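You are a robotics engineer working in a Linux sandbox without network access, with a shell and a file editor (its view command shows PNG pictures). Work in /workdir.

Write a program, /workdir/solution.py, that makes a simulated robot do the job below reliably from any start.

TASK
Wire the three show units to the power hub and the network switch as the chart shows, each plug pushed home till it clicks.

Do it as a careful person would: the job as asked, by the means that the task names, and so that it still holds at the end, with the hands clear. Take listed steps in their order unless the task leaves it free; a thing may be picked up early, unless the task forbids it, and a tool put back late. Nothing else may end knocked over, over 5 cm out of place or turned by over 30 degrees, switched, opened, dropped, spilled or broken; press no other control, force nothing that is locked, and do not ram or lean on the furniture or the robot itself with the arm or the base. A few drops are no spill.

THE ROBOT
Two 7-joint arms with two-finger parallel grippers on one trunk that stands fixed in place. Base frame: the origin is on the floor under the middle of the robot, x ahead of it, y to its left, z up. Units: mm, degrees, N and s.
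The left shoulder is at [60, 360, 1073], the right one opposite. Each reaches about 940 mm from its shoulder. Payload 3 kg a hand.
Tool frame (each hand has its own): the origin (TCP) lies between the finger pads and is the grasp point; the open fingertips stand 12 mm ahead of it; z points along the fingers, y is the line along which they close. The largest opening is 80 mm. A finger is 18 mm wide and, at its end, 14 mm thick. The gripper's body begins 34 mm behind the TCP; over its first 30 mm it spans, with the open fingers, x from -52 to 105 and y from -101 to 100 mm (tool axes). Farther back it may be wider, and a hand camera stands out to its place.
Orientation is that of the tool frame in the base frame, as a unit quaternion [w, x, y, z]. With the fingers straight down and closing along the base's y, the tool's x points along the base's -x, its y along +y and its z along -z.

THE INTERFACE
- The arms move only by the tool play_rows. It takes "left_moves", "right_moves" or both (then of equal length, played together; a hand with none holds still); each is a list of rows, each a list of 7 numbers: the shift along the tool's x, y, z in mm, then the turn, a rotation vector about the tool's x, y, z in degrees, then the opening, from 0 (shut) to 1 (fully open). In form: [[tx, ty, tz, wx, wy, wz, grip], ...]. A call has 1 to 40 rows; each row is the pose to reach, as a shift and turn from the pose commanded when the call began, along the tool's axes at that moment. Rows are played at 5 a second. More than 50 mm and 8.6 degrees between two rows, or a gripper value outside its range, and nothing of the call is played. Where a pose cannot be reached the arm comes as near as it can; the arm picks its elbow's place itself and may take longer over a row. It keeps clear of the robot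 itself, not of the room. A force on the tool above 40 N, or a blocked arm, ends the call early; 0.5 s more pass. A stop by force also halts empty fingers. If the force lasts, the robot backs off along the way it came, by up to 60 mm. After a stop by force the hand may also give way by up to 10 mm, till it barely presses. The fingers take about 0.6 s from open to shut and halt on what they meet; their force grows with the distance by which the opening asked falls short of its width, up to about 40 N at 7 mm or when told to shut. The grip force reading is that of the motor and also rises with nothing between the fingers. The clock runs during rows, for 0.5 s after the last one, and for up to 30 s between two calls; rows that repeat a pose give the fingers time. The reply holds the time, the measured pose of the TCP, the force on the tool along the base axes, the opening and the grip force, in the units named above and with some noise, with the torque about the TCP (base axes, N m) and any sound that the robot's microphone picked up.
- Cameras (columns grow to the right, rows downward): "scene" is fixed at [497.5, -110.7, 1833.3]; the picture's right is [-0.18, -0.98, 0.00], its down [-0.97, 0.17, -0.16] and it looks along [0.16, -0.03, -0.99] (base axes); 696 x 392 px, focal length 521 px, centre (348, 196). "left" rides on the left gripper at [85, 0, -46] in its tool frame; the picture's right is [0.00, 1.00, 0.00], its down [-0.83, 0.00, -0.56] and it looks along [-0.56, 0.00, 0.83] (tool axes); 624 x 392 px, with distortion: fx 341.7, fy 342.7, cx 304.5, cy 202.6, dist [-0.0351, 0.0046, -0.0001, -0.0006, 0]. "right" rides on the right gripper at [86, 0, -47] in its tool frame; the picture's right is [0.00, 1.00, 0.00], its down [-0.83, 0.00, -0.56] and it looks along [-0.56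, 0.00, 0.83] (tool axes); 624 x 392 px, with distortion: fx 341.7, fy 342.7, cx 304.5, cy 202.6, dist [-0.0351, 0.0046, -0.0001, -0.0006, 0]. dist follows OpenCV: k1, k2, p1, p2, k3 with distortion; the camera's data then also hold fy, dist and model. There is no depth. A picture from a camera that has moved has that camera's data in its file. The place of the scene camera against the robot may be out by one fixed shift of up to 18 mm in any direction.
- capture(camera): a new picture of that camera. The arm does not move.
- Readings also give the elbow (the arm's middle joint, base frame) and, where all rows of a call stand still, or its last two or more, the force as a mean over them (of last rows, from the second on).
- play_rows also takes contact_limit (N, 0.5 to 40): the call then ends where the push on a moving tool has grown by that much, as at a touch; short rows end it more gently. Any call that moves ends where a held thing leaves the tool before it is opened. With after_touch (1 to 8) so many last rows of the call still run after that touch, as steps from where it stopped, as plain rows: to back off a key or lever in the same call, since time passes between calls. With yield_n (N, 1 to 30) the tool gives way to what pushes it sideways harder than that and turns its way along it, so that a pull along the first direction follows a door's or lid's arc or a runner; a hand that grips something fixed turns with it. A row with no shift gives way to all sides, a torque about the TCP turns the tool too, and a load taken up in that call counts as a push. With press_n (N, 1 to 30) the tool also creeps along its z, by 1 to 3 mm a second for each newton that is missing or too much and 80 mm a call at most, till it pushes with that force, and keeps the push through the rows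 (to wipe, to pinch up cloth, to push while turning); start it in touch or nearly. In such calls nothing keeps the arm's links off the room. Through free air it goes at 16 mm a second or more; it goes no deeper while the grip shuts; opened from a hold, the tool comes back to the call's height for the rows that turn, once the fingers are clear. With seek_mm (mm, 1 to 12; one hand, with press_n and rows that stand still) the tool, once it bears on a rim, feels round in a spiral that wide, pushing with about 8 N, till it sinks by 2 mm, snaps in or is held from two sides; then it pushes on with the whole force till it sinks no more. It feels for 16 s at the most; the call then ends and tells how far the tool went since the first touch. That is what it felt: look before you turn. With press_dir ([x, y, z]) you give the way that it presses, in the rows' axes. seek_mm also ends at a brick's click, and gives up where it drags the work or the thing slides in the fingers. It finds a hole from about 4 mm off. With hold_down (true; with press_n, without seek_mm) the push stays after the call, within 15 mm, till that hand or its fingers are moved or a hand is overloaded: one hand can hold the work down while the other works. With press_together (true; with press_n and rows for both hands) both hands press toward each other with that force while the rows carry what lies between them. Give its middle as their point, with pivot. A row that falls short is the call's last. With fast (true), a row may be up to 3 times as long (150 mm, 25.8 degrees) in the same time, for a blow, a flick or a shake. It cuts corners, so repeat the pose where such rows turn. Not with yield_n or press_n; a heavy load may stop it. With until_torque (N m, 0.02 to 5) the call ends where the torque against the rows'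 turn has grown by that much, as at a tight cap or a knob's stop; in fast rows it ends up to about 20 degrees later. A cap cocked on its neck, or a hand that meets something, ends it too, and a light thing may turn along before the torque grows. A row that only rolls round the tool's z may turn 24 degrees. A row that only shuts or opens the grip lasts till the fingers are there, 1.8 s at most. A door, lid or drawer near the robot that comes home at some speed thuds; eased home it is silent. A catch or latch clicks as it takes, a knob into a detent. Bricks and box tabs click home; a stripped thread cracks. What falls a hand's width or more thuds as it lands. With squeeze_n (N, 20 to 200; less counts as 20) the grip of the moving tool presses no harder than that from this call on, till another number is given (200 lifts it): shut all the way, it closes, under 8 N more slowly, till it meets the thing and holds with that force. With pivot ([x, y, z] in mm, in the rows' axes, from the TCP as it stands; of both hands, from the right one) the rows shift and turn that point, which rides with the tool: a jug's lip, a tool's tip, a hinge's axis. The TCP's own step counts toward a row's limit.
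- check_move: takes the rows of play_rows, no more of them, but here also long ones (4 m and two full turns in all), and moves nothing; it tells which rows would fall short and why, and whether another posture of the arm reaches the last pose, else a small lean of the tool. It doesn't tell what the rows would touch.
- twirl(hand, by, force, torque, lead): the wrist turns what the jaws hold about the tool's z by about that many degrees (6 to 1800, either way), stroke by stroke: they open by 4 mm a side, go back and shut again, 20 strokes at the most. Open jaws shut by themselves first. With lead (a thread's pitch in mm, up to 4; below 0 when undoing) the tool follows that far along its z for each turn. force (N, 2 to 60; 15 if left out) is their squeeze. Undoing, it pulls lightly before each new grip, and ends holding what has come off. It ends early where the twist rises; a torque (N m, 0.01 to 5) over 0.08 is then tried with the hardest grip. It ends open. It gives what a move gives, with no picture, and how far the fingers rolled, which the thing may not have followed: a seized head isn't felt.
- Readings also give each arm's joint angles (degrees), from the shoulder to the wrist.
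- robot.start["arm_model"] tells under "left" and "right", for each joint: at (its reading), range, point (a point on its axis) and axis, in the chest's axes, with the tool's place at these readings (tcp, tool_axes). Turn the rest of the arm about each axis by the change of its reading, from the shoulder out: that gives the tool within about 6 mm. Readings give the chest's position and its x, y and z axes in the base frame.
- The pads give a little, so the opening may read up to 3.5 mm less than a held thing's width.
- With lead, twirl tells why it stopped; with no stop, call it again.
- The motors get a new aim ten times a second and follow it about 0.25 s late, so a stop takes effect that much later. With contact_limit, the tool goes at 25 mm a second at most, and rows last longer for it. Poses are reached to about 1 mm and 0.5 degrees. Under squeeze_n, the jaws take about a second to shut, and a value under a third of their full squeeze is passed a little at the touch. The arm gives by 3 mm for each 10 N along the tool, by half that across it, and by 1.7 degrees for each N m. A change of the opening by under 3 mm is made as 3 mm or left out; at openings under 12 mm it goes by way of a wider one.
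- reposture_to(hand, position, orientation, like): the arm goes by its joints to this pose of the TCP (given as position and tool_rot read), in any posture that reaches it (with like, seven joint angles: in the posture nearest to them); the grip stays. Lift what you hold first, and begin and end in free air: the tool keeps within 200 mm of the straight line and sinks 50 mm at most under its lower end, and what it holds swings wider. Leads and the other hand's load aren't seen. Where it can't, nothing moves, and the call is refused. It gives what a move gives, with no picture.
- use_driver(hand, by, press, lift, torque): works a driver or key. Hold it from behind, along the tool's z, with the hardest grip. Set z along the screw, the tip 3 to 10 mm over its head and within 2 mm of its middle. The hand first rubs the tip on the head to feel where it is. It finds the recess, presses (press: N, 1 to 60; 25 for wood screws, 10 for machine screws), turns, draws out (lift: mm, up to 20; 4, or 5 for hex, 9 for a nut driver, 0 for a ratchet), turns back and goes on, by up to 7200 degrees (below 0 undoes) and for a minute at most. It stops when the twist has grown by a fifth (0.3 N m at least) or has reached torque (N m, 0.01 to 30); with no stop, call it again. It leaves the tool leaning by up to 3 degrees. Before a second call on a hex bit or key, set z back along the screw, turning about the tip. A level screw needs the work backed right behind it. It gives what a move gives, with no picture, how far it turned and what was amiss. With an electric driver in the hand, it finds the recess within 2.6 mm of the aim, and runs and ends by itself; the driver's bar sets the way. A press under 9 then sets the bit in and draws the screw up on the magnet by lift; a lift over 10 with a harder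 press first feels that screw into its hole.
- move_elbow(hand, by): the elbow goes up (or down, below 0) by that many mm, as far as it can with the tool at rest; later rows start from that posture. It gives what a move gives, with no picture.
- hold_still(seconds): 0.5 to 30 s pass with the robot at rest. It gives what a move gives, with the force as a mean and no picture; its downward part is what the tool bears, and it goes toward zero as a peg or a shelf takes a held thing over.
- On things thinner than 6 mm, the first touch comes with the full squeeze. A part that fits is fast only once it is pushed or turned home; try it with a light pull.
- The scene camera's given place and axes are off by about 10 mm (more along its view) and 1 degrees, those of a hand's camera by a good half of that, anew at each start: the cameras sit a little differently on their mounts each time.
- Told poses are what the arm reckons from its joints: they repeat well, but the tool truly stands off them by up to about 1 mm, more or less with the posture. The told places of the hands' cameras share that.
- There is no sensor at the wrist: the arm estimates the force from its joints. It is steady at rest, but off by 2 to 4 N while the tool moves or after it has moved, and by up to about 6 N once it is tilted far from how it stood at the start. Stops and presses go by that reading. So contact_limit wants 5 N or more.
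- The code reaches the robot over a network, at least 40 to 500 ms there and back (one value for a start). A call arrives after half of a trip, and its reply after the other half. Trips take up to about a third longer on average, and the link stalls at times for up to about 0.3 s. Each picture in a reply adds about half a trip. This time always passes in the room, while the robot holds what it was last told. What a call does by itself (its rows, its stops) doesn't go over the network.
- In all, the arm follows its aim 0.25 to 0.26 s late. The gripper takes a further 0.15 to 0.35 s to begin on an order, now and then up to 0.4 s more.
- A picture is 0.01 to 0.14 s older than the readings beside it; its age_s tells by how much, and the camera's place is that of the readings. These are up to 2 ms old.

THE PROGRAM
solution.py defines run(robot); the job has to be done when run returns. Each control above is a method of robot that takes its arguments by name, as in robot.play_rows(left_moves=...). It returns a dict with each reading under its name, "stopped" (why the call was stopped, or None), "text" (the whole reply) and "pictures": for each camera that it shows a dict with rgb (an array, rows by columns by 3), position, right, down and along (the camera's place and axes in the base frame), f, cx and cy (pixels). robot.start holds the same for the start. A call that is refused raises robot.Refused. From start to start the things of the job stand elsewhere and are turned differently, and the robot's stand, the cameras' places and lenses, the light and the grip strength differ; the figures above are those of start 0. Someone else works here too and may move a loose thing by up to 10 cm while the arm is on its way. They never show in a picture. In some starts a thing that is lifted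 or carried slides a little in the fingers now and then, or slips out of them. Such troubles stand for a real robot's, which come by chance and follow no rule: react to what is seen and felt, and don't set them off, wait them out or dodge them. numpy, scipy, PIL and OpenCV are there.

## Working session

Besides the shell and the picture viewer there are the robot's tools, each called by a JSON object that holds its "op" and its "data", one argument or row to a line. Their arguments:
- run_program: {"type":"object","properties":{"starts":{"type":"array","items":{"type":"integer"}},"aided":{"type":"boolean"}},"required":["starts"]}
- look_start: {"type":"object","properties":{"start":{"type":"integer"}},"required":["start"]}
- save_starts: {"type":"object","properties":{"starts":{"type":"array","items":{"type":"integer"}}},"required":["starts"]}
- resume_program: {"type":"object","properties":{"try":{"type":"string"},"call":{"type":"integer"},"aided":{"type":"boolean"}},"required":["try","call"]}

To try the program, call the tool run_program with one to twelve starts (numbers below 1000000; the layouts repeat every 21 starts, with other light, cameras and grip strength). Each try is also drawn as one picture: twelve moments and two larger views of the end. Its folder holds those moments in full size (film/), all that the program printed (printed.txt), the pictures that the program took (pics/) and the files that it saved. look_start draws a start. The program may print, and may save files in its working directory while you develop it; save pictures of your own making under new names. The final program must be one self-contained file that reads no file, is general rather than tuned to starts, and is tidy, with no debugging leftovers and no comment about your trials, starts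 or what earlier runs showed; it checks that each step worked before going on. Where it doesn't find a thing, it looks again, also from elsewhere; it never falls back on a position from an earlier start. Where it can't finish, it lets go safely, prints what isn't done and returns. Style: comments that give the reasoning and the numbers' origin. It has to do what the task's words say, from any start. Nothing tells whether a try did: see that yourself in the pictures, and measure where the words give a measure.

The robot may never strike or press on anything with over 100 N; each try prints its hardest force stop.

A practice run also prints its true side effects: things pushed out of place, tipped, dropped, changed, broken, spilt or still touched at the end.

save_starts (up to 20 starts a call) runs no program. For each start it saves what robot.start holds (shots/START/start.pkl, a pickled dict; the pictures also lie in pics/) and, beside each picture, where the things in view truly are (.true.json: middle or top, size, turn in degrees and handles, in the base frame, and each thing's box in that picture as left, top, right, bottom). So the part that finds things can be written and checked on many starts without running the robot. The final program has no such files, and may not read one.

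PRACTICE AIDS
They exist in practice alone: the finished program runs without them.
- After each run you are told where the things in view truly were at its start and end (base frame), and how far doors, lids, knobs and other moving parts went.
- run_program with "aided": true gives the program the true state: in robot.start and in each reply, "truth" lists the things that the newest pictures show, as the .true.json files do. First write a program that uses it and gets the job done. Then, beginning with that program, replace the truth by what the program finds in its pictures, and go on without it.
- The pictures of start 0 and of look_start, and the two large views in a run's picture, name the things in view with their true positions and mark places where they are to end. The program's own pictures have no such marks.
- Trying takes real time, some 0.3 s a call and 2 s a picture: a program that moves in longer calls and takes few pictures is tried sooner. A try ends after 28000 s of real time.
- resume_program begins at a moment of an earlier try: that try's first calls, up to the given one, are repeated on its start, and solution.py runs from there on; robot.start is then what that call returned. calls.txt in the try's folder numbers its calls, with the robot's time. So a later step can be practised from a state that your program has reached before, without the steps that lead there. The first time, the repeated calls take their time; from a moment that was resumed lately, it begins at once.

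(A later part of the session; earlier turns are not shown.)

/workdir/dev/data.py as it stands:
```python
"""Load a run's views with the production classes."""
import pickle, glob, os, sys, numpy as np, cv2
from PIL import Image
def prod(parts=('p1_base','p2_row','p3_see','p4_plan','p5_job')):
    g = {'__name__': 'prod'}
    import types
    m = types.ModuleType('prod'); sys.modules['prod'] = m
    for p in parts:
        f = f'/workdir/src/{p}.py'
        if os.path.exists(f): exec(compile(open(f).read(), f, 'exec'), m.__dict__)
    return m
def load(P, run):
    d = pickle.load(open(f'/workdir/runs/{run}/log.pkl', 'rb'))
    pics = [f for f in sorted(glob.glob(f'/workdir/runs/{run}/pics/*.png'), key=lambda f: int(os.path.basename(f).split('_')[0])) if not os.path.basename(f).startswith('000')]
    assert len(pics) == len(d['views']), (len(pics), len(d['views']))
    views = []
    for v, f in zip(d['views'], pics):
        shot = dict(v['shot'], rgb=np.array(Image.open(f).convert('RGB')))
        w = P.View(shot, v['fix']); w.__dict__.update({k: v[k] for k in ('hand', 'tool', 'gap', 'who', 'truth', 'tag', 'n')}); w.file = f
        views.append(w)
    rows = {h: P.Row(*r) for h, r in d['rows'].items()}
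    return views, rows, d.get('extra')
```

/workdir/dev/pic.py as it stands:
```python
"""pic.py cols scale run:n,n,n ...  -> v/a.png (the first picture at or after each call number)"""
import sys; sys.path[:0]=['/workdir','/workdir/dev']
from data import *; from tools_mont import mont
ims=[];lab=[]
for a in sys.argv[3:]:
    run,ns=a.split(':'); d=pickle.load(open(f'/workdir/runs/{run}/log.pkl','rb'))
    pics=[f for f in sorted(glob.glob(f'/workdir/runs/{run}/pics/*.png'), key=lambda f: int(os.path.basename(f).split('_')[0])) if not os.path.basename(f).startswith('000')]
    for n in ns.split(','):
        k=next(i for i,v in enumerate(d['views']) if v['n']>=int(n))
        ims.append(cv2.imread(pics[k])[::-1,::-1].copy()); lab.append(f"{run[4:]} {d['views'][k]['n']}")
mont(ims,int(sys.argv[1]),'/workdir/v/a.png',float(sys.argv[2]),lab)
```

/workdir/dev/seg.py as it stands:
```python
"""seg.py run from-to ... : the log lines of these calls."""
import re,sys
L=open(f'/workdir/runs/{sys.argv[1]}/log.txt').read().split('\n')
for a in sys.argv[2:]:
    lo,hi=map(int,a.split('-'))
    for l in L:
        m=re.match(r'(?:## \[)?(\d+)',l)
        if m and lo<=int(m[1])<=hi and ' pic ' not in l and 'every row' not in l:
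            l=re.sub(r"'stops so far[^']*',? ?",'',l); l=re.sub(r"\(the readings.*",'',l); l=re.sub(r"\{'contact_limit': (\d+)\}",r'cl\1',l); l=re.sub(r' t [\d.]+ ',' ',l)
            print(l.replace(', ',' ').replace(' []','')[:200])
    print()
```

```bash
cd /workdir && python3 dev/steps.py 013_start1 013_start4 013_start5 013_start13 013_start14 013_start15 013_start20 | grep -v "under\|inspected" | cut -c1-190
```

```text
== 013_start1
  43 L red[639 431 744] h119 m0.82 -> hub 12 V DRAG | z743.7 t-0.1 r0 m0.88 | p10 r0 w10.2 q3.5 D c0.0 gap9.0 draw_out SNAP
  67 L red[664 142 744] h-35 m0.85 -> server power | z744.1 t1.0 r0 m0.87 | p11 r-0 w10.2 q3.8 D c0.0 gap9.0 SNAP
  91 L white[697 58 744] h-82 m0.79 -> node power | z745.4 t0.2 r0 m0.58 | p10 r4 w10.2 q3.9 D c0.2 gap8.8 SNAP
 115 L white[685 322 744] h80 m0.80 -> hub 19 V | z745.3 t-0.3 r0 m0.70 | p10 r-0 w10.2 q5.0 D c0.0 gap9.0 SNAP
 139 R yellow[736 -186 744] h-47 m0.45 -> switch 1 | z745.5 t-2.7 r-0 m0.64 | p7 r11 w14.0 q1.5 D c1.6 gap13.0 SNAP
 162 L yellow[582 167 744] h95 m0.67 -> server network | z744.3 t-1.6 r2 m0.70 | p2 r-4 w14.0 q2.6 D c1.1 gap13.0 SNAP
 185 R green[680 -5 744] h82 m0.55 -> node network | z745.4 t-0.5 r4 m0.75 | p9 r8 w14.0 q1.8 D c1.2 gap13.2 nosnap SNAP
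 209 R green[650 -358 744] h-93 m0.59 -> switch 2 | z745.4 t-3.5 r-1 m0.77 | p6 r0 w14.0 q5.0 D c0.0 gap13.0 SNAP
 233 R blue[714 -361 744] h-47 m0.78 -> switch 3 | z744.6 t-0.0 r-0 m0.84 | p16 r-0 w14.0 q3.0 D c0.5 gap13.0 SNAP
 257 R blue[565 -86 744] h110 m0.82 -> miner network | z745.5 t-2.7 r1 m0.82 | p1 r-4 w14.0 q3.0 D c0.7 gap13.0 SNAP
 281 L black[628 302 744] h81 m0.67 -> hub 5 V | z744.9 t2.0 r0 m0.81 | p12 r-0 w10.2 q4.4 D c0.0 gap9.0 SNAP
 304 R black[571 -167 744] h-97 m0.80 -> miner power | z745.0 t0.5 r0 m0.70 | p10 r0 w10.2 q4.1 D c0.4 gap9.0 touch:push_home SNAP
[349 t=676] Not plugged in: 
[349 t=676] END real 798 cpu 49
== 013_start4
  43 L red[627 308 745] h112 m0.80 -> hub 12 V DRAG | z744.7 t-2.5 r0 m0.86 | p8 r0 w10.2 q4.3 D c0.2 gap9.0 draw_out SNAP
  67 L red[760 164 745] h35 m0.83 -> server power | z773.3 t1.7 r0 m0.77 | None
  80 L red[760 165 745] h35 m0.84 -> server power | z773.2 t3.1 r0 m0.77 | None
  99 L red[759 167 745] h37 m0.86 -> server power | z773.4 t3.1 r0 m0.77 | None
 112 L red[758 167 745] h37 m0.83 -> server power | z773.2 t2.8 r0 m0.77 | None
 125 L red[758 170 745] h37 m0.78 -> server power | z773.0 t3.1 r0 m0.77 | None
 138 L red[760 165 745] h36 m0.83 -> server power | z773.2 t3.0 r0 m0.77 | None
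 151 L red[761 163 745] h36 m0.83 -> server power | z773.5 t2.5 r0 m0.78 | None
 170 L red[761 164 745] h35 m0.86 -> server power | z773.4 t3.4 r0 m0.77 | None
 183 L red[761 167 745] h37 m0.78 -> server power | z773.1 t3.0 r0 m0.77 | None
 196 L red[758 169 745] h38 m0.78 -> server power | z773.0 t4.0 r0 m0.76 | None
 209 R green[737 -125 745] h94 m0.52 -> node network | z746.4 t-0.4 r4 m0.79 | p16 r-11 w14.0 q-0.3 D c2.6
 227 R green[737 -125 745] h94 m0.51 -> node network | z745.8 t0.5 r4 m0.78 | p15 r0 w0.0 q0.0 rake c0.2 rake
 250 R green[689 -137 745] h118 m0.47 -> node network | z745.6 t-0.3 r-0 m0.78 | p4 r0 w14.0 q4.8 D c0.2 gap13.1 SNAP
 274 R green[741 -448 745] h-63 m0.57 -> switch 2 | z745.3 t-0.9 r3 m0.79 | p9 r14 w14.0 q-1.4 move c13.0 gap12.8 lay_down
 304 R green[636 -449 745] h-89 m0.65 -> switch 2 | z744.7 t-0.1 r-0 m0.80 | p4 r0 w14.0 q3.8 D c0.2 gap13.1 SNAP
 328 L red[753 176 745] h44 m0.82 -> server power | z751.8 t2.8 r0 m0.73 | p13 r-11 w10.2 q5.0 D c0.4 gap0.0
 347 L black[595 137 745] h111 m0.73 -> hub 5 V | z745.4 t-1.7 r0 m0.31 | p2 r8 w10.2 q3.1 D c3.0 gap8.6 SNAP
 377 R black[690 -303 745] h-88 m0.27 -> miner power | z745.7 t-2.2 r0 m0.55 | p2 r-0 w10.2 q0.8 D c1.6 gap0.0
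 403 R black[692 -300 745] h-83 m0.43 -> miner power | z745.0 t-1.3 r0 m0.57 | p0 r0 w4.4 q1.2 move c12.8 gap2.2 lay_down
 431 R black[604 -280 745] h-129 m0.68 -> miner power | z744.9 t1.2 r0 m0.68 | p5 r0 w10.2 q3.8 D c3.1 gap8.6 touch:push_home SNAP
 455 R blue[696 -187 745] h86 m0.41 -> miner network | z746.1 t-0.6 r1 m0.71 | p3 r-0 w14.0 q0.9 D c1.5 gap13.1 touch:push_home nosnap SNAP
 480 R blue[669 -541 745] h-89 m0.75 -> switch 3 | z745.4 t-0.6 r-2 m0.84 | p9 r0 w14.0 q3.8 D c0.0 gap13.1 SNAP
 504 L white[576 -36 745] h-106 m0.86 -> node power | z746.2 t-2.3 r0 m0.75 | p20 r0 w10.2 q4.2 D c2.6 gap9.0 SNAP
 527 L white[646 220 745] h92 m0.87 -> hub 19 V | z745.5 t-0.1 r0 m0.69 | p10 r-0 w10.2 q4.6 D c0.0 gap8.8 touch:push_home SNAP
 551 L yellow[576 177 745] h97 m0.61 -> server network | z744.6 t-1.0 r1 m0.69 | p9 r0 w14.0 q4.0 D c0.4 gap13.1 SNAP
 575 R yellow[655 -329 745] h-79 m0.57 -> switch 1 | z745.1 t-0.5 r-0 m0.52 | p10 r-0 w4.4 q3.8 move c12.2 gap3.5 lay_down
 602 R yellow[616 -333 745] h-82 m0.62 -> switch 1 | z744.7 t0.1 r-2 m0.72 | p4 r-0 w14.0 q3.9 D c0.2 gap13.1 SNAP
 626 L red[775 120 745] h14 m0.79 -> server power | z744.8 t0.4 r0 m0.84 | p22 r-4 w10.2 q0.7 D c2.2 gap8.6 SNAP
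[670 t=1323] Not plugged in: 
[670 t=1323] END real 1937 cpu 159
== 013_start5
  43 R green[773 -371 746] h-82 m0.61 -> switch 2 | z746.2 t-1.0 r1 m0.82 | p-17 r-0 w14.0 q3.3 move c11.7 gap13.1 lay_down
  67 R green[687 -410 746] h-104 m0.60 -> switch 2 DRAG | z746.8 t-1.0 r1 m0.79 | p9 r0 w14.0 q5.0 D c0.0 gap13.1 draw_out SNAP
  91 R green[719 -100 746] h21 m0.51 -> node network | z748.1 t-8.6 r-2 m0.75 | p1 r14 w14.0 q3.0 D c0.8 gap13.7 nosnap SNAP
 116 L red[728 454 746] h81 m0.77 -> hub 12 V | z745.3 t-0.2 r0 m0.87 | p10 r-0 w10.2 q3.6 D c0.0 gap9.0 SNAP
 139 L red[684 50 746] h-71 m0.79 -> server power | z746.1 t-2.3 r0 m0.85 | p8 r-0 w10.2 q4.9 D c0.0 gap9.1 SNAP
 163 R blue[694 -86 746] h86 m0.39 -> miner network | z746.2 t-0.8 r2 m0.74 | p3 r0 w14.0 q1.1 D c1.4 gap13.3 SNAP
 186 R blue[635 -439 746] h-92 m0.77 -> switch 3 | z746.6 t-0.6 r-1 m0.85 | p9 r-0 w14.0 q4.9 D c0.0 gap13.3 SNAP
 210 L yellow[669 285 746] h84 m0.28 -> server network | z744.5 t0.7 r3 m0.50 | p-7 r-4 w14.0 q1.8 move c12.3 gap13.3 lay_down
 233 L yellow[633 330 746] h94 m0.50 -> server network | z745.4 t-1.4 r3 m0.68 | p9 r-0 w14.0 q4.0 D c0.0 gap13.3 SNAP
 257 R yellow[652 -244 746] h-89 m0.50 -> switch 1 | z746.1 t-0.7 r3 m0.65 | p3 r8 w14.0 q2.2 D c1.2 gap13.0 SNAP
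 280 L white[572 337 746] h94 m0.80 -> hub 19 V | z745.8 t0.3 r0 m0.77 | p10 r-0 w10.2 q4.0 D c0.0 gap9.0 SNAP
 303 L white[603 -22 746] h-92 m0.78 -> node power | z746.5 t-0.4 r0 m0.62 | p10 r-8 w10.2 q2.2 D c1.0 gap8.7 SNAP
 327 L black[628 270 746] h84 m0.65 -> hub 5 V | z746.0 t1.1 r0 m0.79 | p5 r-8 w10.2 q2.3 D c1.2 gap8.8 SNAP
 351 R black[574 -173 746] h-97 m0.78 -> miner power | z746.7 t0.8 r0 m0.69 | p11 r-0 w10.2 q4.9 D c0.3 gap9.0 nosnap SNAP
[397 t=790] Not plugged in: 
[397 t=790] END real 946 cpu 58
== 013_start13
  43 L red[767 468 745] h87 m0.78 -> hub 12 V DRAG | z743.8 t0.7 r0 m0.86 | p11 r0 w10.2 q3.1 D c0.2 gap8.9 draw_out SNAP
  67 L red[688 180 745] h-26 m0.76 -> server power | z749.1 t2.1 r0 m0.85 | p12 r0 w10.2 q3.5 D c0.0 gap8.7 SNAP
  91 L green[738 44 745] h70 m0.58 -> node network | z745.3 t-3.3 r3 m0.79 | p7 r-14 w14.0 q0.3 D c2.1 gap12.7 SNAP
 115 R green[659 -301 745] h-79 m0.61 -> switch 2 | z746.1 t-1.0 r0 m0.77 | p9 r-0 w14.0 q4.8 D c0.0 gap13.1 SNAP
 138 L yellow[674 237 745] h88 m0.41 -> server network DRAG | z744.5 t0.8 r-178 m0.56 | p1 r-8 w14.0 q2.0 move c11.9 gap12.9 draw_out lay_down
 162 R yellow[744 -200 745] h-36 m0.53 -> switch 1 | z745.8 t-1.6 r-1 m0.68 | p2 r11 w14.0 q1.5 D c1.7 gap12.7 SNAP
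 185 L yellow[596 215 745] h85 m0.61 -> server network | z745.0 t-1.3 r-3 m0.71 | p3 r8 w14.0 q2.7 D c1.0 gap13.1 SNAP
 208 L white[683 496 745] h93 m0.88 -> hub 19 V | z744.4 t-0.2 r0 m0.73 | p10 r-0 w10.2 q3.9 D c0.0 gap8.9 SNAP
 232 L white[709 73 745] h-48 m0.61 -> node power | z745.3 t0.1 r0 m0.72 | p10 r0 w10.2 q4.7 D c0.0 gap8.9 SNAP
 256 R black[628 -309 745] h-84 m0.78 -> miner power | z744.8 t0.6 r0 m0.70 | p11 r-0 w10.2 q3.1 D c0.2 gap8.9 SNAP
 279 L black[571 282 745] h94 m0.81 -> hub 5 V | z744.8 t1.0 r0 m0.78 | p11 r0 w10.2 q4.0 D c0.0 gap8.7 nosnap SNAP
 303 R blue[665 90 745] h66 m0.78 -> miner network | z746.6 t-4.1 r-1 m0.77 | p-0 r-0 w14.0 q2.6 D c0.9 gap13.1 SNAP
 326 R blue[544 -331 745] h-110 m0.86 -> switch 3 | z746.1 t-0.9 r1 m0.81 | p9 r-0 w14.0 q4.7 D c0.0 gap12.9 SNAP
[372 t=811] Not plugged in: 
[372 t=811] END real 1027 cpu 56
== 013_start14
  43 L green[747 -55 744] h87 m0.58 -> node network | z745.9 t-1.8 r3 m0.80 | p2 r-16 w14.0 q1.0 move c13.2 gap13.5 lay_down
  66 R green[680 -20 744] h103 m0.61 -> node network | z747.7 t-9.1 r-0 m0.74 | p1 r0 w14.0 q5.0 D c0.0 gap13.2 SNAP
  89 R green[720 -357 744] h-73 m0.59 -> switch 2 | z745.9 t-1.0 r2 m0.78 | p9 r11 w14.0 q0.4 D c2.0 gap13.0 SNAP
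 113 L red[726 433 744] h90 m0.78 -> hub 12 V DRAG | z744.1 t0.3 r0 m0.86 | p10 r-0 w10.2 q3.8 D c0.0 gap8.9 draw_out SNAP
 137 L red[678 123 744] h-41 m0.66 -> server power | z746.9 t-8.4 r0 m0.83 | p2 r0 w10.2 q3.9 D c0.0 gap8.9 SNAP
 161 R blue[694 -76 744] h88 m0.40 -> miner network | z746.2 t-1.3 r2 m0.66 | p3 r-0 w14.0 q1.5 move c11.6 gap13.0 lay_down
 184 R blue[620 -83 744] h122 m0.79 -> miner network | z746.8 t-3.1 r-0 m0.81 | p7 r-0 w14.0 q5.0 D c0.0 gap13.2 SNAP
 208 R blue[699 -447 744] h-80 m0.74 -> switch 3 | z746.2 t-1.3 r2 m0.83 | p9 r-0 w14.0 q4.7 D c0.0 gap13.2 SNAP
 232 L white[692 404 744] h87 m0.84 -> hub 19 V | z745.1 t-0.8 r0 m0.63 | p9 r-0 w10.2 q5.0 D c0.0 gap8.9 SNAP
 255 L white[669 24 744] h-96 m0.83 -> node power | z746.6 t-1.2 r0 m0.55 | p9 r-8 w10.2 q3.5 D c0.3 gap8.9 SNAP
 279 R yellow[643 -344 744] h-91 m0.59 -> switch 1 | z744.5 t1.7 r-3 m0.69 | p6 r-0 w14.0 q3.3 D c0.3 gap13.2 nosnap SNAP
 303 L yellow[667 177 744] h76 m0.48 -> server network | z745.1 t-3.1 r-1 m0.61 | p1 r0 w14.0 q2.0 D c1.0 gap13.2 SNAP
 326 R black[570 -262 744] h-95 m0.74 -> miner power | z746.2 t1.0 r0 m0.59 | p11 r-0 w10.2 q4.3 D c0.0 gap8.9 SNAP
 349 L black[632 355 744] h80 m0.67 -> hub 5 V | z744.7 t1.7 r0 m0.84 | p12 r0 w10.2 q4.1 D c0.0 gap8.9 SNAP
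[393 t=739] Not plugged in: 
[393 t=739] END real 972 cpu 59
== 013_start15
  43 L red[743 478 744] h89 m0.79 -> hub 12 V DRAG | z744.1 t-0.0 r0 m0.86 | p10 r0 w10.2 q4.0 D c0.0 gap9.0 draw_out SNAP
  67 L red[679 167 744] h-22 m0.72 -> server power | z746.1 t-2.6 r0 m0.85 | p1 r-0 w10.2 q3.1 D c0.5 gap9.0 SNAP
  91 L white[724 391 744] h85 m0.85 -> hub 19 V | z745.0 t-0.8 r0 m0.66 | p3 r-4 w10.2 q4.5 move c10.9 gap8.7 lay_down
 115 L white[673 391 744] h98 m0.88 -> hub 19 V | z745.2 t-0.2 r0 m0.68 | p10 r-0 w10.2 q5.0 D c0.0 gap9.0 SNAP
 139 L white[671 -1 744] h-100 m0.86 -> node power | z745.7 t-0.0 r0 m0.52 | p10 r-8 w10.2 q3.1 D c0.5 gap8.7 SNAP
 163 L green[726 -14 744] h76 m0.61 -> node network | z745.0 t-1.6 r4 m0.80 | p14 r-11 w14.0 q0.4 D c2.2 gap12.9 SNAP
 187 R green[657 -361 744] h-90 m0.66 -> switch 2 | z745.9 t-0.7 r-1 m0.80 | p9 r0 w14.0 q4.2 D c0.0 gap13.2 SNAP
 210 R yellow[651 -266 744] h-91 m0.59 -> switch 1 | z746.1 t-0.6 r-3 m0.69 | p9 r0 w14.0 q4.4 D c0.0 gap13.2 SNAP
 234 L yellow[664 183 744] h80 m0.38 -> server network | z744.4 t-1.9 r3 m0.64 | p2 r8 w14.0 q2.8 D c0.9 gap13.4 SNAP
 257 R black[594 -214 744] h-89 m0.81 -> miner power | z746.5 t2.1 r0 m0.63 | p6 r-8 w10.2 q1.6 D c1.5 gap9.0 SNAP
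 280 L black[591 380 744] h88 m0.63 -> hub 5 V | z744.2 t0.9 r0 m0.82 | p11 r0 w10.2 q4.0 D c0.0 gap9.0 nosnap SNAP
 304 R blue[566 43 744] h93 m0.80 -> miner network | z746.5 t-1.4 r-1 m0.86 | p9 r-0 w14.0 q5.0 D c0.0 gap13.2 SNAP
 327 R blue[574 -396 744] h-97 m0.78 -> switch 3 | z746.7 t-1.5 r-1 m0.84 | p9 r-0 w14.0 q5.0 D c0.0 gap13.2 SNAP
[373 t=808] Not plugged in: 
[373 t=808] END real 922 cpu 54
== 013_start20
  43 L red[764 310 744] h87 m0.80 -> hub 12 V DRAG | z744.0 t0.6 r0 m0.87 | p5 r4 w10.2 q1.8 D c1.2 gap8.8 draw_out SNAP
  67 L red[705 22 744] h-26 m0.59 -> server power | z745.5 t-8.4 r0 m0.85 | p2 r-4 w10.2 q3.5 D c0.2 gap8.8 SNAP
  91 R green[688 -131 744] h100 m0.60 -> node network | z745.5 t-1.0 r-1 m0.79 | p9 r0 w14.0 q4.6 D c0.0 gap13.3 SNAP
 114 R green[725 -447 744] h-63 m0.61 -> switch 2 | z745.8 t-0.7 r-1 m0.80 | p9 r11 w14.0 q0.9 D c1.7 gap12.9 SNAP
 138 L black[656 276 744] h99 m0.63 -> hub 5 V DRAG | z744.4 t2.6 r0 m0.76 | p13 r0 w10.2 q3.7 D c0.0 gap8.8 draw_out SNAP
 162 R black[736 -190 744] h-75 m0.57 -> miner power | z745.6 t1.1 r0 m0.61 | p15 r0 w0.0 q0.0 rake c0.2 rake
 184 R black[692 -196 744] h-95 m0.49 -> miner power | z745.9 t0.8 r0 m0.50 | p5 r-4 w10.2 q1.8 D c1.2 gap8.8 nosnap nosnap lay_down
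 221 R black[628 0 744] h165 m0.81 -> miner power | z746.9 t-3.1 r0 m0.65 | p7 r-0 w10.2 q5.0 D c0.0 gap8.8 SNAP
 253 L white[668 0 744] h-115 m0.94 -> node power | z748.4 t-11.5 r0 m0.62 | p10 r-0 w10.2 q5.0 D c2.2 gap8.8 nosnap nosnap lay_down
 288 L white[711 234 744] h100 m0.83 -> hub 19 V | z745.1 t0.6 r0 m0.60 | p-7 r-11 w10.2 q1.7 move c12.1 gap8.8 lay_down
 318 L white[614 19 744] h-102 m0.89 -> node power | z748.9 t-10.8 r0 m0.63 | p11 r-0 w10.2 q5.0 D c2.2 gap8.8 touch:push_home SNAP
 342 L white[690 182 744] h98 m0.53 -> hub 19 V | z745.0 t0.3 r0 m0.44 | p10 r0 w4.4 q2.1 move c14.3
 365 L white[690 183 744] h100 m0.53 -> hub 19 V | z744.6 t0.0 r0 m0.42 | p10 r-0 w4.4 q2.1 move c14.3
 388 L white[690 182 744] h99 m0.53 -> hub 19 V | z744.7 t0.0 r0 m0.44 | p15 r0 w0.0 q0.0 rake c0.2 rake
 411 L white[631 153 744] h127 m0.88 -> hub 19 V | z744.7 t-0.2 r0 m0.62 | p4 r-8 w10.2 q2.3 D c5.1 gap8.8 SNAP
 435 L yellow[686 58 744] h85 m0.53 -> server network | z744.3 t-1.1 r0 m0.67 | p9 r0 w14.0 q4.4 D c0.0 gap13.3 SNAP
 459 R yellow[660 -411 744] h-80 m0.57 -> switch 1 | z745.2 t-0.3 r-1 m0.72 | p10 r-0 w14.0 q4.2 D c0.0 gap13.3 SNAP
 482 R blue[581 -31 744] h97 m0.82 -> miner network | z745.8 t-0.6 r1 m0.84 | p9 r-0 w14.0 q4.9 D c0.0 gap13.3 SNAP
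 506 R blue[596 -499 744] h-88 m0.78 -> switch 3 | z745.9 t-0.7 r0 m0.84 | p9 r-0 w14.0 q5.0 D c0.0 gap13.3 SNAP
[552 t=1107] Not plugged in: 
[552 t=1107] END real 1324 cpu 89
```

```bash
cd /workdir && python3 dev/seg.py 013_start0 187-262 | cut -c1-170 | grep -v "picture_table\|look_closely" && python3 dev/pic.py 3 0.8 013_start0:207,208,210,211,214,216,218,236,238
```

```text
## [187 t=323] under yellow {'white'}
## [187 t=323] under green {'yellow'}
## [187 t=323] step right white[663.3 -78.4 744.7] h-109 t0.0 r0 m0.88 -> node power DRAG c4.7
188 park left  [595.2 324.0 946.3] F [0.5 -1.0 -0.1] gap 79.9 
## [194 t=337] measured white[663.6 -78.3 747.9] h-108 t-2.7 r0 m0.56
## [195 t=337] grasp right [664.8 -74.6 755.0] h-108 p7 r-0 w10.2 q5.0 DIRECT c2.3
196 touch_down right  [665.7 -69.8 795.0] F [-3.3 -0.4 -0.1] gap 16.9 
197 touch_down right  [666.3 -72.2 776.9] F [-2.1 -2.6 0.8] gap 16.9 
198 touch_down right cl8 [664.2 -74.5 754.6] F [-2.2 -1.3 0.8] gap 16.9 
199 pick right  [664.3 -74.2 755.5] F [-2.3 -0.5 0.6] gap 8.8 
200 pick right cl16 [667.0 -69.4 824.6] F [-2.7 -1.7 -0.2] gap 8.8 
201 draw_out right cl14 [471.7 -13.6 924.9] F [-2.5 -1.3 -0.9] gap 8.8 
202 push_home right cl14 [762.6 -73.7 781.1] F [-1.0 -1.0 -0.1] gap 8.8 
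203 push_home right cl10 [772.8 -75.6 781.0] F [-0.5 -1.9 -0.4] gap 8.8 
204 push_home right {'seek_mm': 5 'press_n': 27} [783.0 -75.5 783.7] F [-2.5 -0.7 -1.3] gap 8.8 ['the right tool went since the first touch: [8.1 0.1 0.9]' 'heard: snap' 
205 let_go right  [783.0 -75.5 783.8] F [-0.7 -0.3 -0.6] gap 21.8 
206 withdraw right  [779.6 -75.0 850.2] F [-0.7 -0.4 -0.5] gap 21.8 
## [212 t=386] under yellow {'white'}
## [212 t=386] under green {'yellow'}
## [212 t=386] step left white[739.9 -81.0 744.7] h-19 t0.0 r0 m0.59 -> hub 19 V c-21.8
## [218 t=393] measured white[743.8 -86.5 746.3] h-18 t-46.8 r0 m0.61
## [223 t=397] grasp left [760.9 -85.7 767.6] h-0 p19 r0 w0.0 q-6.0 rake c7.3
224 touch_down left  [747.8 -85.5 805.4] F [-0.8 0.0 1.0] gap 0.0 
225 touch_down left  [753.7 -86.0 789.0] F [-0.9 -0.5 0.5] gap 0.0 
226 touch_down left cl8 [755.4 -86.6 782.6] F [-1.1 -0.8 0.6] gap 0.0 ['touch']
227 rake left cl14 [708.3 -86.3 782.0] F [-0.6 -0.3 0.8] gap 0.0 
228 withdraw left  [698.8 -86.4 848.5] F [-1.3 -0.8 -1.0] gap 0.0 
## [234 t=412] under yellow {'white'}
## [234 t=412] under green {'yellow'}
## [234 t=412] step left white[742.8 -82.2 744.7] h-16 t0.0 r0 m0.57 -> hub 19 V c-24.8
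235 park right  [596.4 -524.7 947.8] F [-2.2 -1.9 -0.4] gap 79.9 
## [241 t=422] measured white[750.9 -90.1 738.4] h-36 t-41.1 r0 m0.57
## [246 t=427] grasp left [728.7 -74.7 767.2] h-26 p10 r-0 w4.4 q5.0 move c11.2
247 touch_down left  [722.7 -72.1 806.6] F [-1.2 -0.6 -0.7] gap 12.7 
248 touch_down left  [725.8 -72.5 789.1] F [-0.8 -0.7 0.7] gap 12.7 
249 touch_down left cl8 [728.2 -75.1 767.3] F [0.5 0.6 0.0] gap 12.7 
250 pick left  [728.7 -74.8 767.5] F [1.0 0.7 -0.7] gap 2.0 
251 pick left cl16 [726.5 -70.1 802.5] F [0.1 0.6 -0.7] gap 2.0 ['heard: pop' 'touch']
252 lay_down left cl14 [663.2 -119.6 805.4] F [0.8 -0.1 -0.7] gap 2.0 
253 lay_down left  [663.4 -119.8 774.5] F [0.7 0.2 -0.4] gap 2.0 
254 lay_down left cl7 [663.3 -119.6 754.8] F [-0.4 -0.9 0.4] gap 2.0 
255 let_go left  [663.3 -119.6 754.8] F [-0.4 -0.8 0.4] gap 23.9 
256 withdraw left  [661.4 -114.5 848.6] F [0.3 -0.8 -1.4] gap 23.9 
## [262 t=454] under green {'yellow'}
## [262 t=454] step left white[679.5 -170.5 744.7] h-52 t0.0 r0 m0.87 -> hub 19 V c-22.0
```

View /workdir/v/a.png

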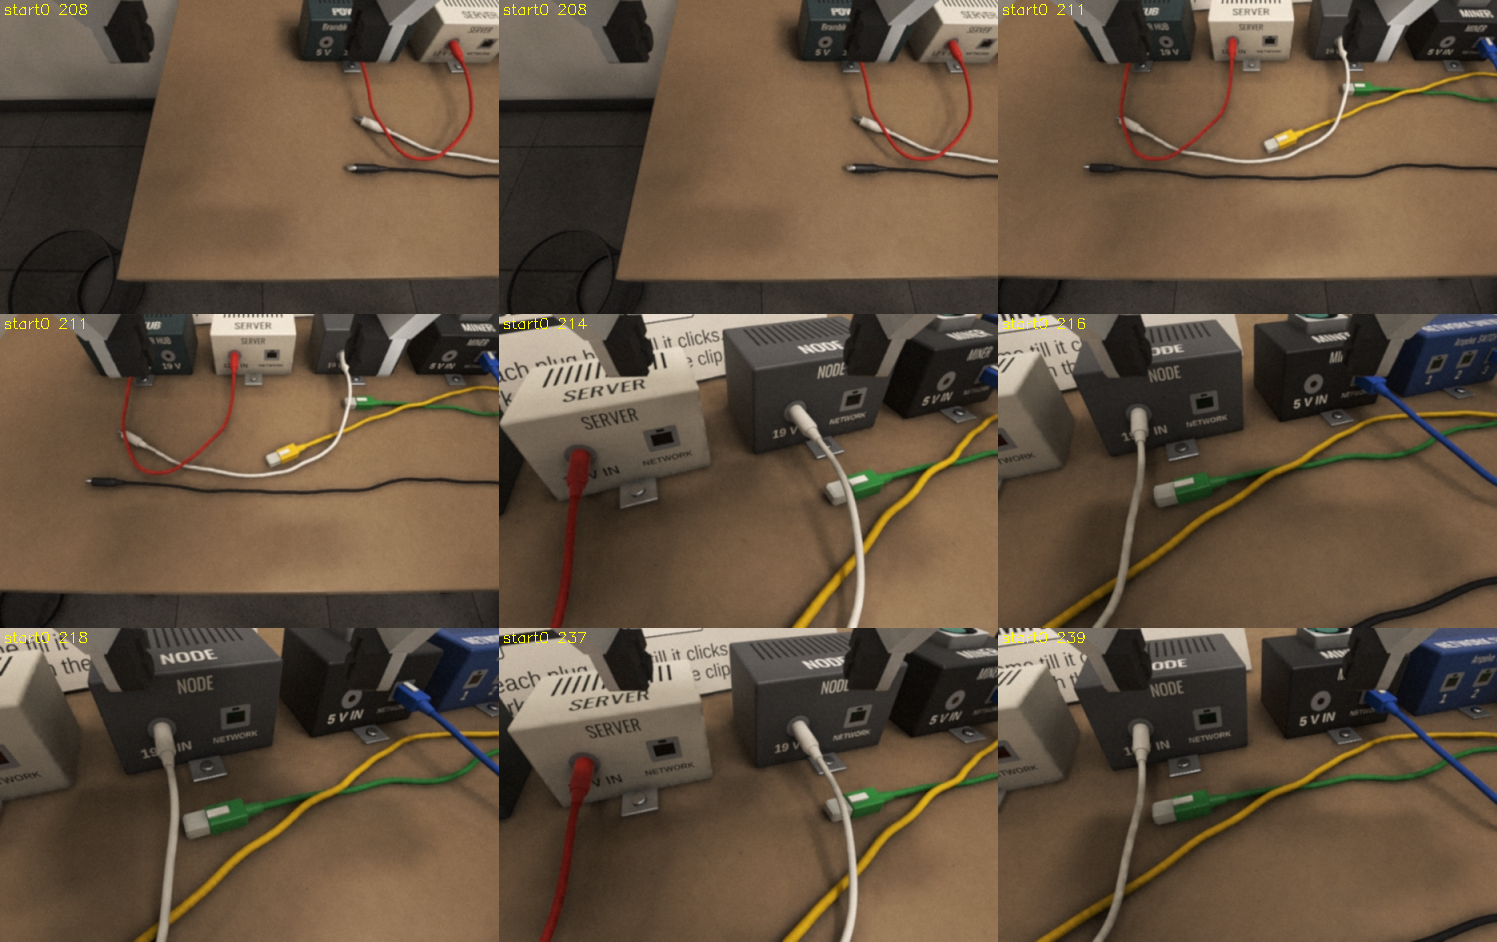

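```bash
cd /workdir && python3 dev/seg.py 013_start4 50-66 328-346 | cut -c1-170 | grep -v "picture_table\|look_closely"; python3 dev/seg.py 013_start18 386-410 | cut -c1-170 | grep -v "look_closely"; python3 dev/seg.py 013_start7 354-377 | cut -c1-170 | grep -v "picture_table\|look_closely";  python3 dev/pic.py 3 0.8 013_start4:65,70,74 013_start18:390,392,412 013_start7:357,361,376
```

```text
## [50 t=82] grasp left [629.7 304.9 752.4] h111 p8 r0 w10.2 q4.3 DIRECT c0.2
51 touch_down left  [631.5 300.0 791.8] F [-0.4 -1.8 -0.1] gap 17.3 
52 touch_down left  [630.6 301.9 774.0] F [-0.1 -2.5 0.5] gap 17.3 
53 touch_down left cl8 [630.0 305.4 753.4] F [-0.3 -2.6 1.8] gap 17.3 
54 pick left  [630.3 305.6 753.4] F [-0.3 -1.3 2.7] gap 9.0 
55 pick left cl16 [631.6 299.6 824.5] F [-0.4 -2.1 -0.5] gap 9.0 
56 draw_out left cl14 [471.1 240.3 923.7] F [0.0 0.2 -0.7] gap 9.0 
57 push_home left cl14 [762.4 189.4 781.5] F [0.5 -0.5 1.1] gap 9.1 
58 push_home left cl10 [773.6 189.4 781.5] F [-1.6 0.6 -1.4] gap 9.1 
59 push_home left {'seek_mm': 5 'press_n': 27} [783.4 189.8 782.2] F [-3.3 1.0 1.4] gap 9.0 ['the left tool went since the first touch: [8.6 0.4 0.4]' 'heard: snap' 'stop
60 let_go left  [783.9 190.1 781.9] F [-0.2 -0.9 -0.6] gap 22.1 
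61 withdraw left  [779.2 189.5 849.4] F [-0.1 -0.8 -1.1] gap 22.1 

## [328 t=616] under white {'black' 'blue' 'red'}
## [328 t=616] under black {'blue'}
## [328 t=616] under yellow {'white'}
## [328 t=616] under blue {'black'}
## [328 t=616] step left red[753.1 176.7 745.4] h44 t0.0 r0 m0.82 -> server power c13.3
## [334 t=627] measured red[750.3 173.5 751.8] h46 t2.8 r0 m0.73
## [335 t=627] grasp left [746.2 171.2 758.4] h46 p13 r-11 w10.2 q5.0 DIRECT c0.4
336 touch_down left  [734.7 169.6 797.3] F [1.4 -0.9 -0.3] gap 16.6 
337 touch_down left  [740.4 170.8 778.7] F [0.4 -1.1 -0.7] gap 16.6 
338 touch_down left cl8 [746.2 170.9 760.6] F [0.4 -0.9 1.6] gap 16.6 ['touch']
339 pick left  [746.0 171.0 760.7] F [-0.5 -0.9 -0.5] gap 0.0 
340 let_go left  [746.2 170.9 761.0] F [0.4 -1.1 0.1] gap 17.0 
341 withdraw left  [737.5 170.6 849.5] F [0.8 -1.2 -0.5] gap 17.0 

## [386 t=714] step left yellow[657.8 89.6 744.9] h87 t0.0 r0 m0.33 -> server network c-22.4
387 park right  [594.9 -526.3 947.6] F [-0.3 1.4 0.6] gap 79.5 
## [393 t=725] measured yellow[657.2 89.4 745.1] h87 t-4.1 r-1 m0.50
## [398 t=729] grasp left [655.2 54.4 756.9] h85 p10 r-0 w4.4 q4.0 move c11.2
399 touch_down left  [655.1 47.5 796.2] F [-0.2 0.4 -0.5] gap 13.5 
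400 touch_down left  [654.4 50.8 778.5] F [1.3 -1.8 -0.5] gap 13.5 
401 touch_down left cl8 [655.4 53.4 758.2] F [1.2 -1.0 3.0] gap 12.6 
402 pick left  [655.2 53.3 757.6] F [0.2 -0.6 0.7] gap 5.2 
403 pick left cl16 [655.3 47.1 823.4] F [4.1 1.4 -3.8] gap 5.2 
404 lay_down left cl14 [647.9 42.4 809.4] F [11.0 3.1 -0.1] gap 5.2 
405 lay_down left  [647.3 40.9 777.1] F [8.6 3.4 -0.1] gap 5.1 
406 lay_down left cl7 [649.1 42.4 758.3] F [9.4 2.6 3.3] gap 5.0 
407 let_go left  [646.1 40.3 756.9] F [1.6 1.1 4.1] gap 23.8 
408 withdraw left  [649.1 39.6 844.0] F [8.8 4.6 -8.1] gap 25.1 
409 picture_table left+right  [591.7 36.7 948.4] F [0.2 -0.7 -0.8] gap 79.8 ['heard: pop']

## [354 t=734] step left yellow[641.7 257.6 745.2] h93 t0.0 r0 m0.30 -> server network c10.4
355 park right  [594.6 -376.6 947.3] F [0.6 0.6 -0.1] gap 80.1 
## [361 t=747] measured yellow[641.3 257.6 745.3] h93 t-4.1 r3 m0.30
## [362 t=747] grasp left [639.7 261.5 754.2] h94 p-0 r-8 w14.0 q2.7 move c11.3
363 touch_down left  [633.9 261.4 794.2] F [-2.0 -0.5 0.9] gap 23.0 
364 touch_down left  [636.5 261.0 776.0] F [-2.5 -1.1 0.4] gap 23.0 
365 touch_down left cl8 [640.6 261.6 755.8] F [-0.1 -1.6 1.6] gap 23.1 ['touch']
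366 pick left  [641.1 261.6 757.8] F [-1.4 -2.8 3.9] gap 13.8 
367 pick left cl16 [633.5 261.8 822.2] F [1.2 0.8 -3.7] gap 13.6 
368 lay_down left cl14 [617.6 259.9 816.5] F [-3.1 -0.2 -0.7] gap 13.4 ['heard: pop' 'touch']
369 lay_down left  [617.6 260.5 779.5] F [-2.8 -2.2 0.9] gap 12.9 
370 lay_down left cl7 [618.0 260.0 761.5] F [-1.6 -0.1 0.2] gap 12.9 
371 let_go left  [618.0 259.9 761.5] F [-2.1 -0.6 -0.1] gap 24.0 
372 withdraw left  [618.6 257.7 849.0] F [-3.1 -0.6 -1.7] gap 24.0 
```

View /workdir/v/a.png

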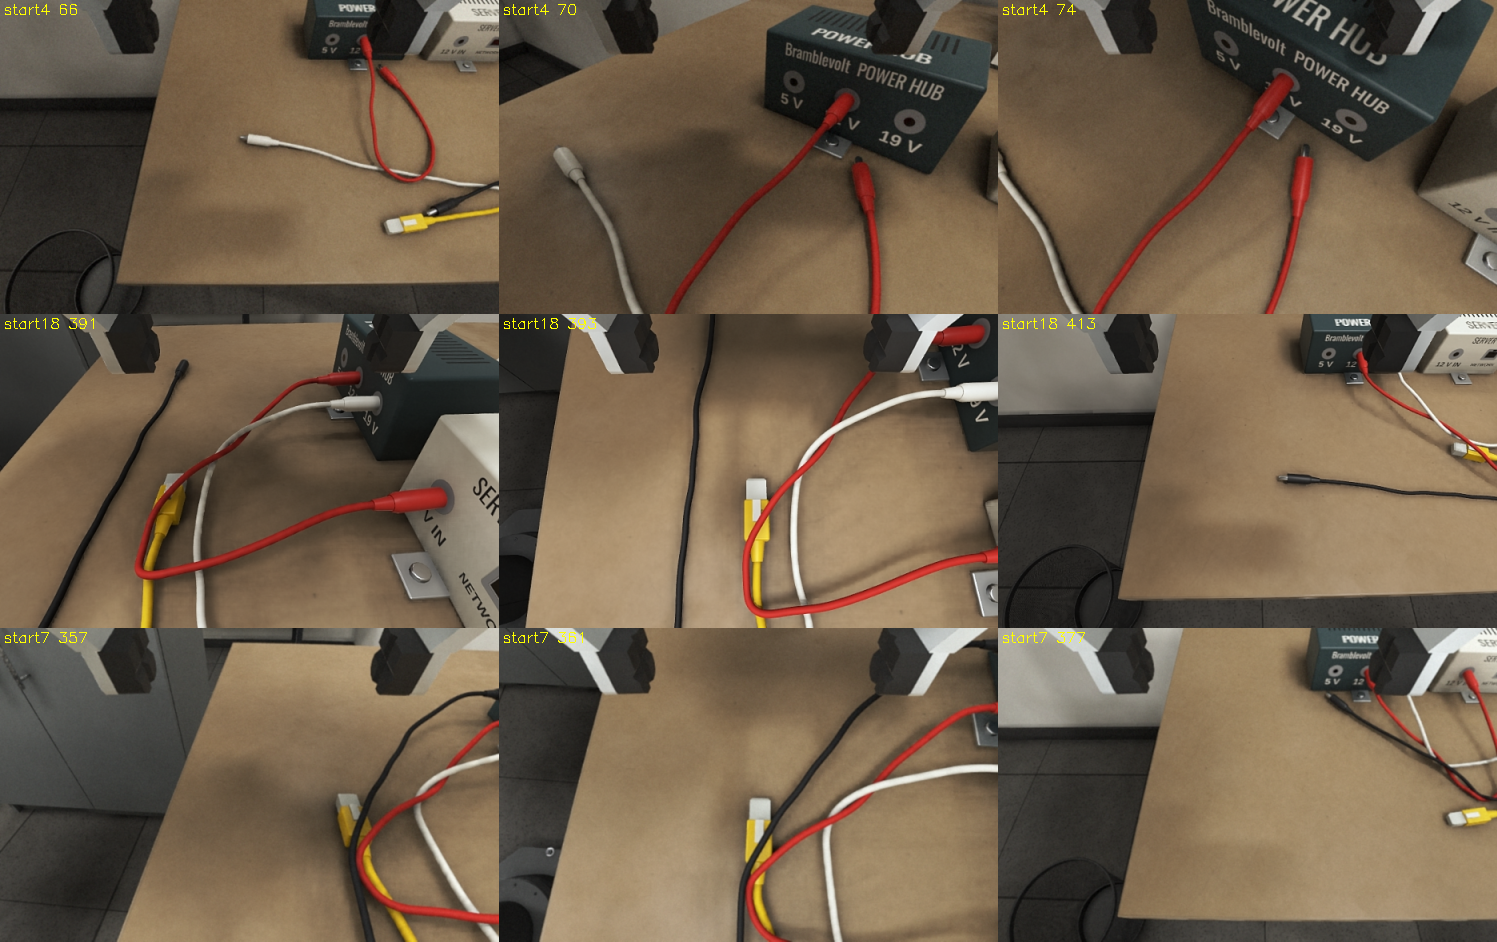

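```bash
cd /workdir && cat dev/data.py dev/t8.py; python3 dev/seg.py 013_start2 309-336 344-365 | cut -c1-190 | grep -v "picture_table\|look_closely"; python3 dev/seg.py 013_start20 191-215 260-282 349-360| cut -c1-190 | grep -v "picture_table\|look_closely"
```

```text
"""Load a run's views with the production classes."""
import pickle, glob, os, sys, numpy as np, cv2
from PIL import Image
def prod(parts=('p1_base','p2_row','p3_see','p4_plan','p5_job')):
    g = {'__name__': 'prod'}
    import types
    m = types.ModuleType('prod'); sys.modules['prod'] = m
    for p in parts:
        f = f'/workdir/src/{p}.py'
        if os.path.exists(f): exec(compile(open(f).read(), f, 'exec'), m.__dict__)
    return m
def load(P, run):
    d = pickle.load(open(f'/workdir/runs/{run}/log.pkl', 'rb'))
    pics = [f for f in sorted(glob.glob(f'/workdir/runs/{run}/pics/*.png'), key=lambda f: int(os.path.basename(f).split('_')[0])) if not os.path.basename(f).startswith('000')]
    assert len(pics) == len(d['views']), (len(pics), len(d['views']))
    views = []
    for v, f in zip(d['views'], pics):
        shot = dict(v['shot'], rgb=np.array(Image.open(f).convert('RGB')))
        w = P.View(shot, v['fix']); w.__dict__.update({k: v[k] for k in ('hand', 'tool', 'gap', 'who', 'truth', 'tag', 'n')}); w.file = f
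        views.append(w)
    rows = {h: P.Row(*r) for h, r in d['rows'].items()}
    return views, rows, d.get('extra')
import sys,time; sys.path[:0]=['/workdir','/workdir/dev']
from data import *; from tools_mont import mont
P=prod(); P.print=lambda *a:None
np.set_printoptions(precision=1,suppress=True)
ims=[]
for run in sys.argv[1:]:
    views,rows,_=load(P,run)
    J=P.Job.__new__(P.Job); J.rows=rows; J.seated=set(); J.tried=[]; J.missed=[]
    O=[v for v in views if v.tag=='over' or v.who in ('picture_table','<listcomp>') and abs(v.tool[0][2]-946)<6][:4]; J.table=P.measure_table(O,rows['left']); J.sights=[P.Sight(v,rows[v.hand],J.table) for v in O]
    J.loose={l:P.spot_plugs(J.sights,rows['left'],l,[])[:2] for l in P.LEADS}
    t=time.time(); st=J.choose(); print(run,f'{time.time()-t:.1f}s',st.hand,st.plug.lead,st.plug.centre,st.socket,st.drag, {l[:3]:[o[:3] for o in J.lying_on(l)] for l in P.LEADS if J.lying_on(l)})
    o=[]
    for l,ends in J.loose.items():
        for p,so in zip(sorted(ends,key=lambda p:-p.centre[1]),P.lead_sockets(l)):
            b=J.best_hand(p,so); o.append(f'{l[:3]}:{b[1][0]}{b[0]:.1f}')
    print('   ',' '.join(o))
    xs=np.arange(20,-280,-1.2); ys=np.arange(520,-520,-1.2); cells=P.grid(xs,ys,[3]).reshape(len(xs),len(ys),3); pts=rows['left'].world(cells)
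    best=np.argmin([np.where(v.shows(pts),np.linalg.norm(pts-v.origin,axis=-1),1e5) for v in O],axis=0)
    ims.append(np.choose(best[...,None],[v.sample(v.rgb,pts) for v in O])[...,::-1].copy())
mont(ims,2,'v/a.png',1,sys.argv[1:])
## [309 t=668] step left yellow[666.6 180.9 744.7] h79 t0.0 r0 m0.35 -> server network c-19.9
## [315 t=678] measured yellow[665.5 179.6 745.4] h81 t-1.3 r3 m0.50
## [316 t=678] grasp left [665.0 176.2 755.5] h81 p3 r0 w14.0 q1.9 DIRECT c1.0
317 touch_down left  [664.5 174.6 795.7] F [0.4 1.2 -0.2] gap 21.1 
318 touch_down left  [665.5 175.1 777.6] F [0.5 2.3 1.3] gap 21.1 
319 touch_down left cl8 [664.8 175.7 755.9] F [1.0 1.5 4.6] gap 20.9 
320 pick left  [665.3 176.1 758.0] F [1.5 2.3 2.5] gap 12.9 ['stopped in row 2 (left hand): the force on the tool passed its limit at 40 N 
321 pick left cl16 [665.2 173.6 822.2] F [0.3 1.6 -1.1] gap 12.7
322 push_home left cl14 [760.0 116.7 785.4] F [1.0 1.4 0.6] gap 12.7
323 push_home left cl10 [769.3 115.8 784.9] F [-4.9 1.3 0.3] gap 12.7
324 push_home left {'seek_mm': 5 'press_n': 27} [770.9 113.0 781.1] F [-4.6 1.6 1.5] gap 12.7 ['the left tool went since the first touch: [1.5 -2.8 -3.7]' ]
325 push_home left {'press_n': 27} [790.6 116.1 785.9] F [-28.0 5.8 8.3] gap 12.7
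326 push_home left  [772.4 117.2 824.4] F [0.0 2.2 -2.4] gap 12.7
327 lay_down left cl14 [604.7 171.7 812.2] F [4.4 0.4 -0.6] gap 12.7
328 lay_down left  [604.5 171.8 780.5] F [1.6 0.5 1.5] gap 12.7
329 lay_down left cl7 [604.6 171.4 779.5] F [1.9 0.8 0.4] gap 12.7 ['touch']
330 let_go left  [603.8 171.7 779.3] F [0.1 0.6 -1.3] gap 23.7
331 withdraw left  [604.7 169.4 848.9] F [-0.6 0.9 -2.3] gap 23.7

## [345 t=762] measured yellow[666.3 181.6 752.2] h144 t-18.9 r91 m0.68
## [346 t=762] grasp left [668.0 179.8 760.2] h145 p-3 r-4 w11.5 q5.0 move c10.4
347 touch_down left  [664.7 179.2 799.7] F [-0.6 2.3 -0.7] gap 19.2
348 touch_down left  [666.3 179.5 781.9] F [0.4 1.6 0.0] gap 19.2
349 touch_down left cl8 [668.1 180.0 760.8] F [-0.2 1.2 1.2] gap 19.2
350 pick left  [668.1 180.0 760.8] F [-0.3 1.2 1.1] gap 12.2
351 pick left cl16 [665.0 179.1 804.8] F [0.4 0.4 -1.1] gap 12.1 ['heard: pop' ]
352 pick left cl16 [664.5 177.7 819.7] F [-0.8 1.1 -1.5] gap 12.2
353 pick left cl16 [664.3 179.3 823.8] F [-0.7 1.9 -2.0] gap 12.2 ['left hand out of reach approached as far as the arm can: row 6 (row 6: joint 2 7 at its end (1 is at the shoulder); short 
355 turn_over left cl18 [648.4 165.0 833.0] F [0.3 1.9 -1.3] gap 12.1
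356 turn_over left cl18 [633.0 151.2 843.1] F [0.8 2.6 -1.2] gap 12.2
357 turn_over left cl18 [631.4 150.0 832.7] F [1.3 -1.0 2.7] gap 12.2
358 turn_over left  [631.4 150.0 832.8] F [1.3 -1.2 2.6] gap 50.2
359 turn_over left  [629.2 118.2 888.0] F [0.4 1.2 -2.6] gap 50.2

## [191 t=394] measured black[692.5 -196.9 745.9] h-97 t0.8 r0 m0.50
## [192 t=394] grasp right [693.6 -193.2 755.9] h-97 p5 r-4 w10.2 q1.8 DIRECT c1.2
193 touch_down right  [695.9 -190.6 794.4] F [1.2 1.4 -2.1] gap 17.0 
194 touch_down right  [695.1 -191.7 778.4] F [0.4 2.2 -0.7] gap 17.0 
195 touch_down right cl8 [694.4 -193.0 756.0] F [-0.5 1.4 4.6] gap 17.0 
196 pick right  [694.3 -192.6 756.2] F [-2.7 1.4 5.8] gap 8.8 
197 pick right cl16 [696.9 -190.5 822.5] F [1.0 3.8 -2.6] gap 8.8 
198 push_home right cl14 [761.4 -214.9 783.9] F [-0.8 2.4 -1.4] gap 8.8 
199 push_home right cl10 [771.2 -215.5 784.1] F [-0.3 3.4 -1.0] gap 8.8 
200 push_home right {'seek_mm': 5 'press_n': 27} [782.0 -216.0 782.3] F [0.0 2.4 -1.6] gap 8.8 ['the right tool went since the first touch: [7.0 0.0 -0.2]' 'stopped in row 5 (right hand): it
201 push_home right {'press_n': 27} [786.8 -216.2 780.4] F [-28.0 -3.5 3.4] gap 8.8 
202 push_home right  [769.9 -215.3 823.2] F [1.0 0.3 0.5] gap 8.8 
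203 lay_down right cl14 [613.0 10.0 812.6] F [-0.1 0.0 -0.6] gap 8.8 
204 lay_down right cl14 [601.7 28.3 810.7] F [0.5 -1.2 -2.4] gap 8.8 
205 lay_down right  [601.4 28.7 777.9] F [-0.3 -0.2 -2.2] gap 8.8 
206 lay_down right cl7 [602.1 28.4 759.2] F [0.7 0.4 -1.7] gap 8.8 
207 let_go right  [602.2 28.4 759.3] F [0.5 1.8 -2.2] gap 23.8 
208 withdraw right  [603.9 28.1 849.7] F [-0.2 0.9 0.0] gap 23.8 

## [260 t=545] measured white[667.0 -3.7 748.4] h-116 t-11.5 r0 m0.62
## [261 t=545] grasp left [670.6 3.6 756.7] h-116 p10 r-0 w10.2 q5.0 DIRECT c2.2
262 touch_down left  [674.2 9.6 795.1] F [-0.1 0.1 0.3] gap 17.0 
263 touch_down left  [672.7 7.6 778.8] F [-0.1 0.7 0.2] gap 17.0 
264 touch_down left cl8 [670.9 4.0 758.3] F [0.8 1.8 5.0] gap 16.7 
265 pick left  [670.3 3.8 758.5] F [1.1 0.8 3.1] gap 8.8 
266 pick left cl16 [674.6 11.2 822.0] F [0.5 0.2 -2.4] gap 8.8 
267 push_home left cl14 [756.7 -75.9 781.4] F [-2.7 0.4 1.2] gap 8.8 
268 push_home left cl10 [766.5 -75.8 781.4] F [-7.1 -0.6 1.2] gap 8.5 
269 push_home left {'seek_mm': 5 'press_n': 27} [776.9 -76.9 780.3] F [-23.7 -2.5 1.6] gap 8.8 ['left hand out of reach approached as far as the arm can: row 5 (row 5: the arm is stretched; 
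270 push_home left {'press_n': 27} [776.9 -76.9 780.3] F [-25.2 -1.9 1.8] gap 8.8 ['left hand out of reach approached as far as the arm can: row 1 (row 1: the arm is stretched; short by 2.0 
271 push_home left  [757.2 -70.8 821.6] F [-0.8 0.2 -1.7] gap 8.8 
272 lay_down left cl14 [607.4 82.8 808.6] F [0.7 0.9 0.7] gap 8.8 
273 lay_down left  [607.3 83.1 775.3] F [1.3 1.8 0.9] gap 8.8 
274 lay_down left cl7 [607.9 82.1 758.3] F [0.5 0.4 0.3] gap 8.8 ['touch']
275 let_go left  [607.9 82.4 758.0] F [0.0 1.6 1.5] gap 23.8 
276 withdraw left  [617.0 88.6 848.4] F [0.3 -0.2 -1.2] gap 23.8 

## [349 t=737] measured white[689.7 183.0 745.0] h98 t0.3 r0 m0.44
## [354 t=742] grasp left [702.0 124.7 756.4] h106 p10 r0 w4.4 q2.1 move c14.3
355 touch_down left  [703.8 119.2 795.8] F [-0.6 -1.6 0.4] gap 13.3 
356 touch_down left  [703.0 120.4 778.5] F [0.1 0.7 0.8] gap 13.3 
357 touch_down left cl8 [702.5 122.4 769.2] F [-0.9 1.4 2.8] gap 13.3 ['touch']
358 let_go left  [702.4 122.3 769.3] F [-0.1 0.7 1.7] gap 13.3 
359 withdraw left  [704.1 117.2 847.9] F [0.0 0.3 -1.3] gap 13.3 
```

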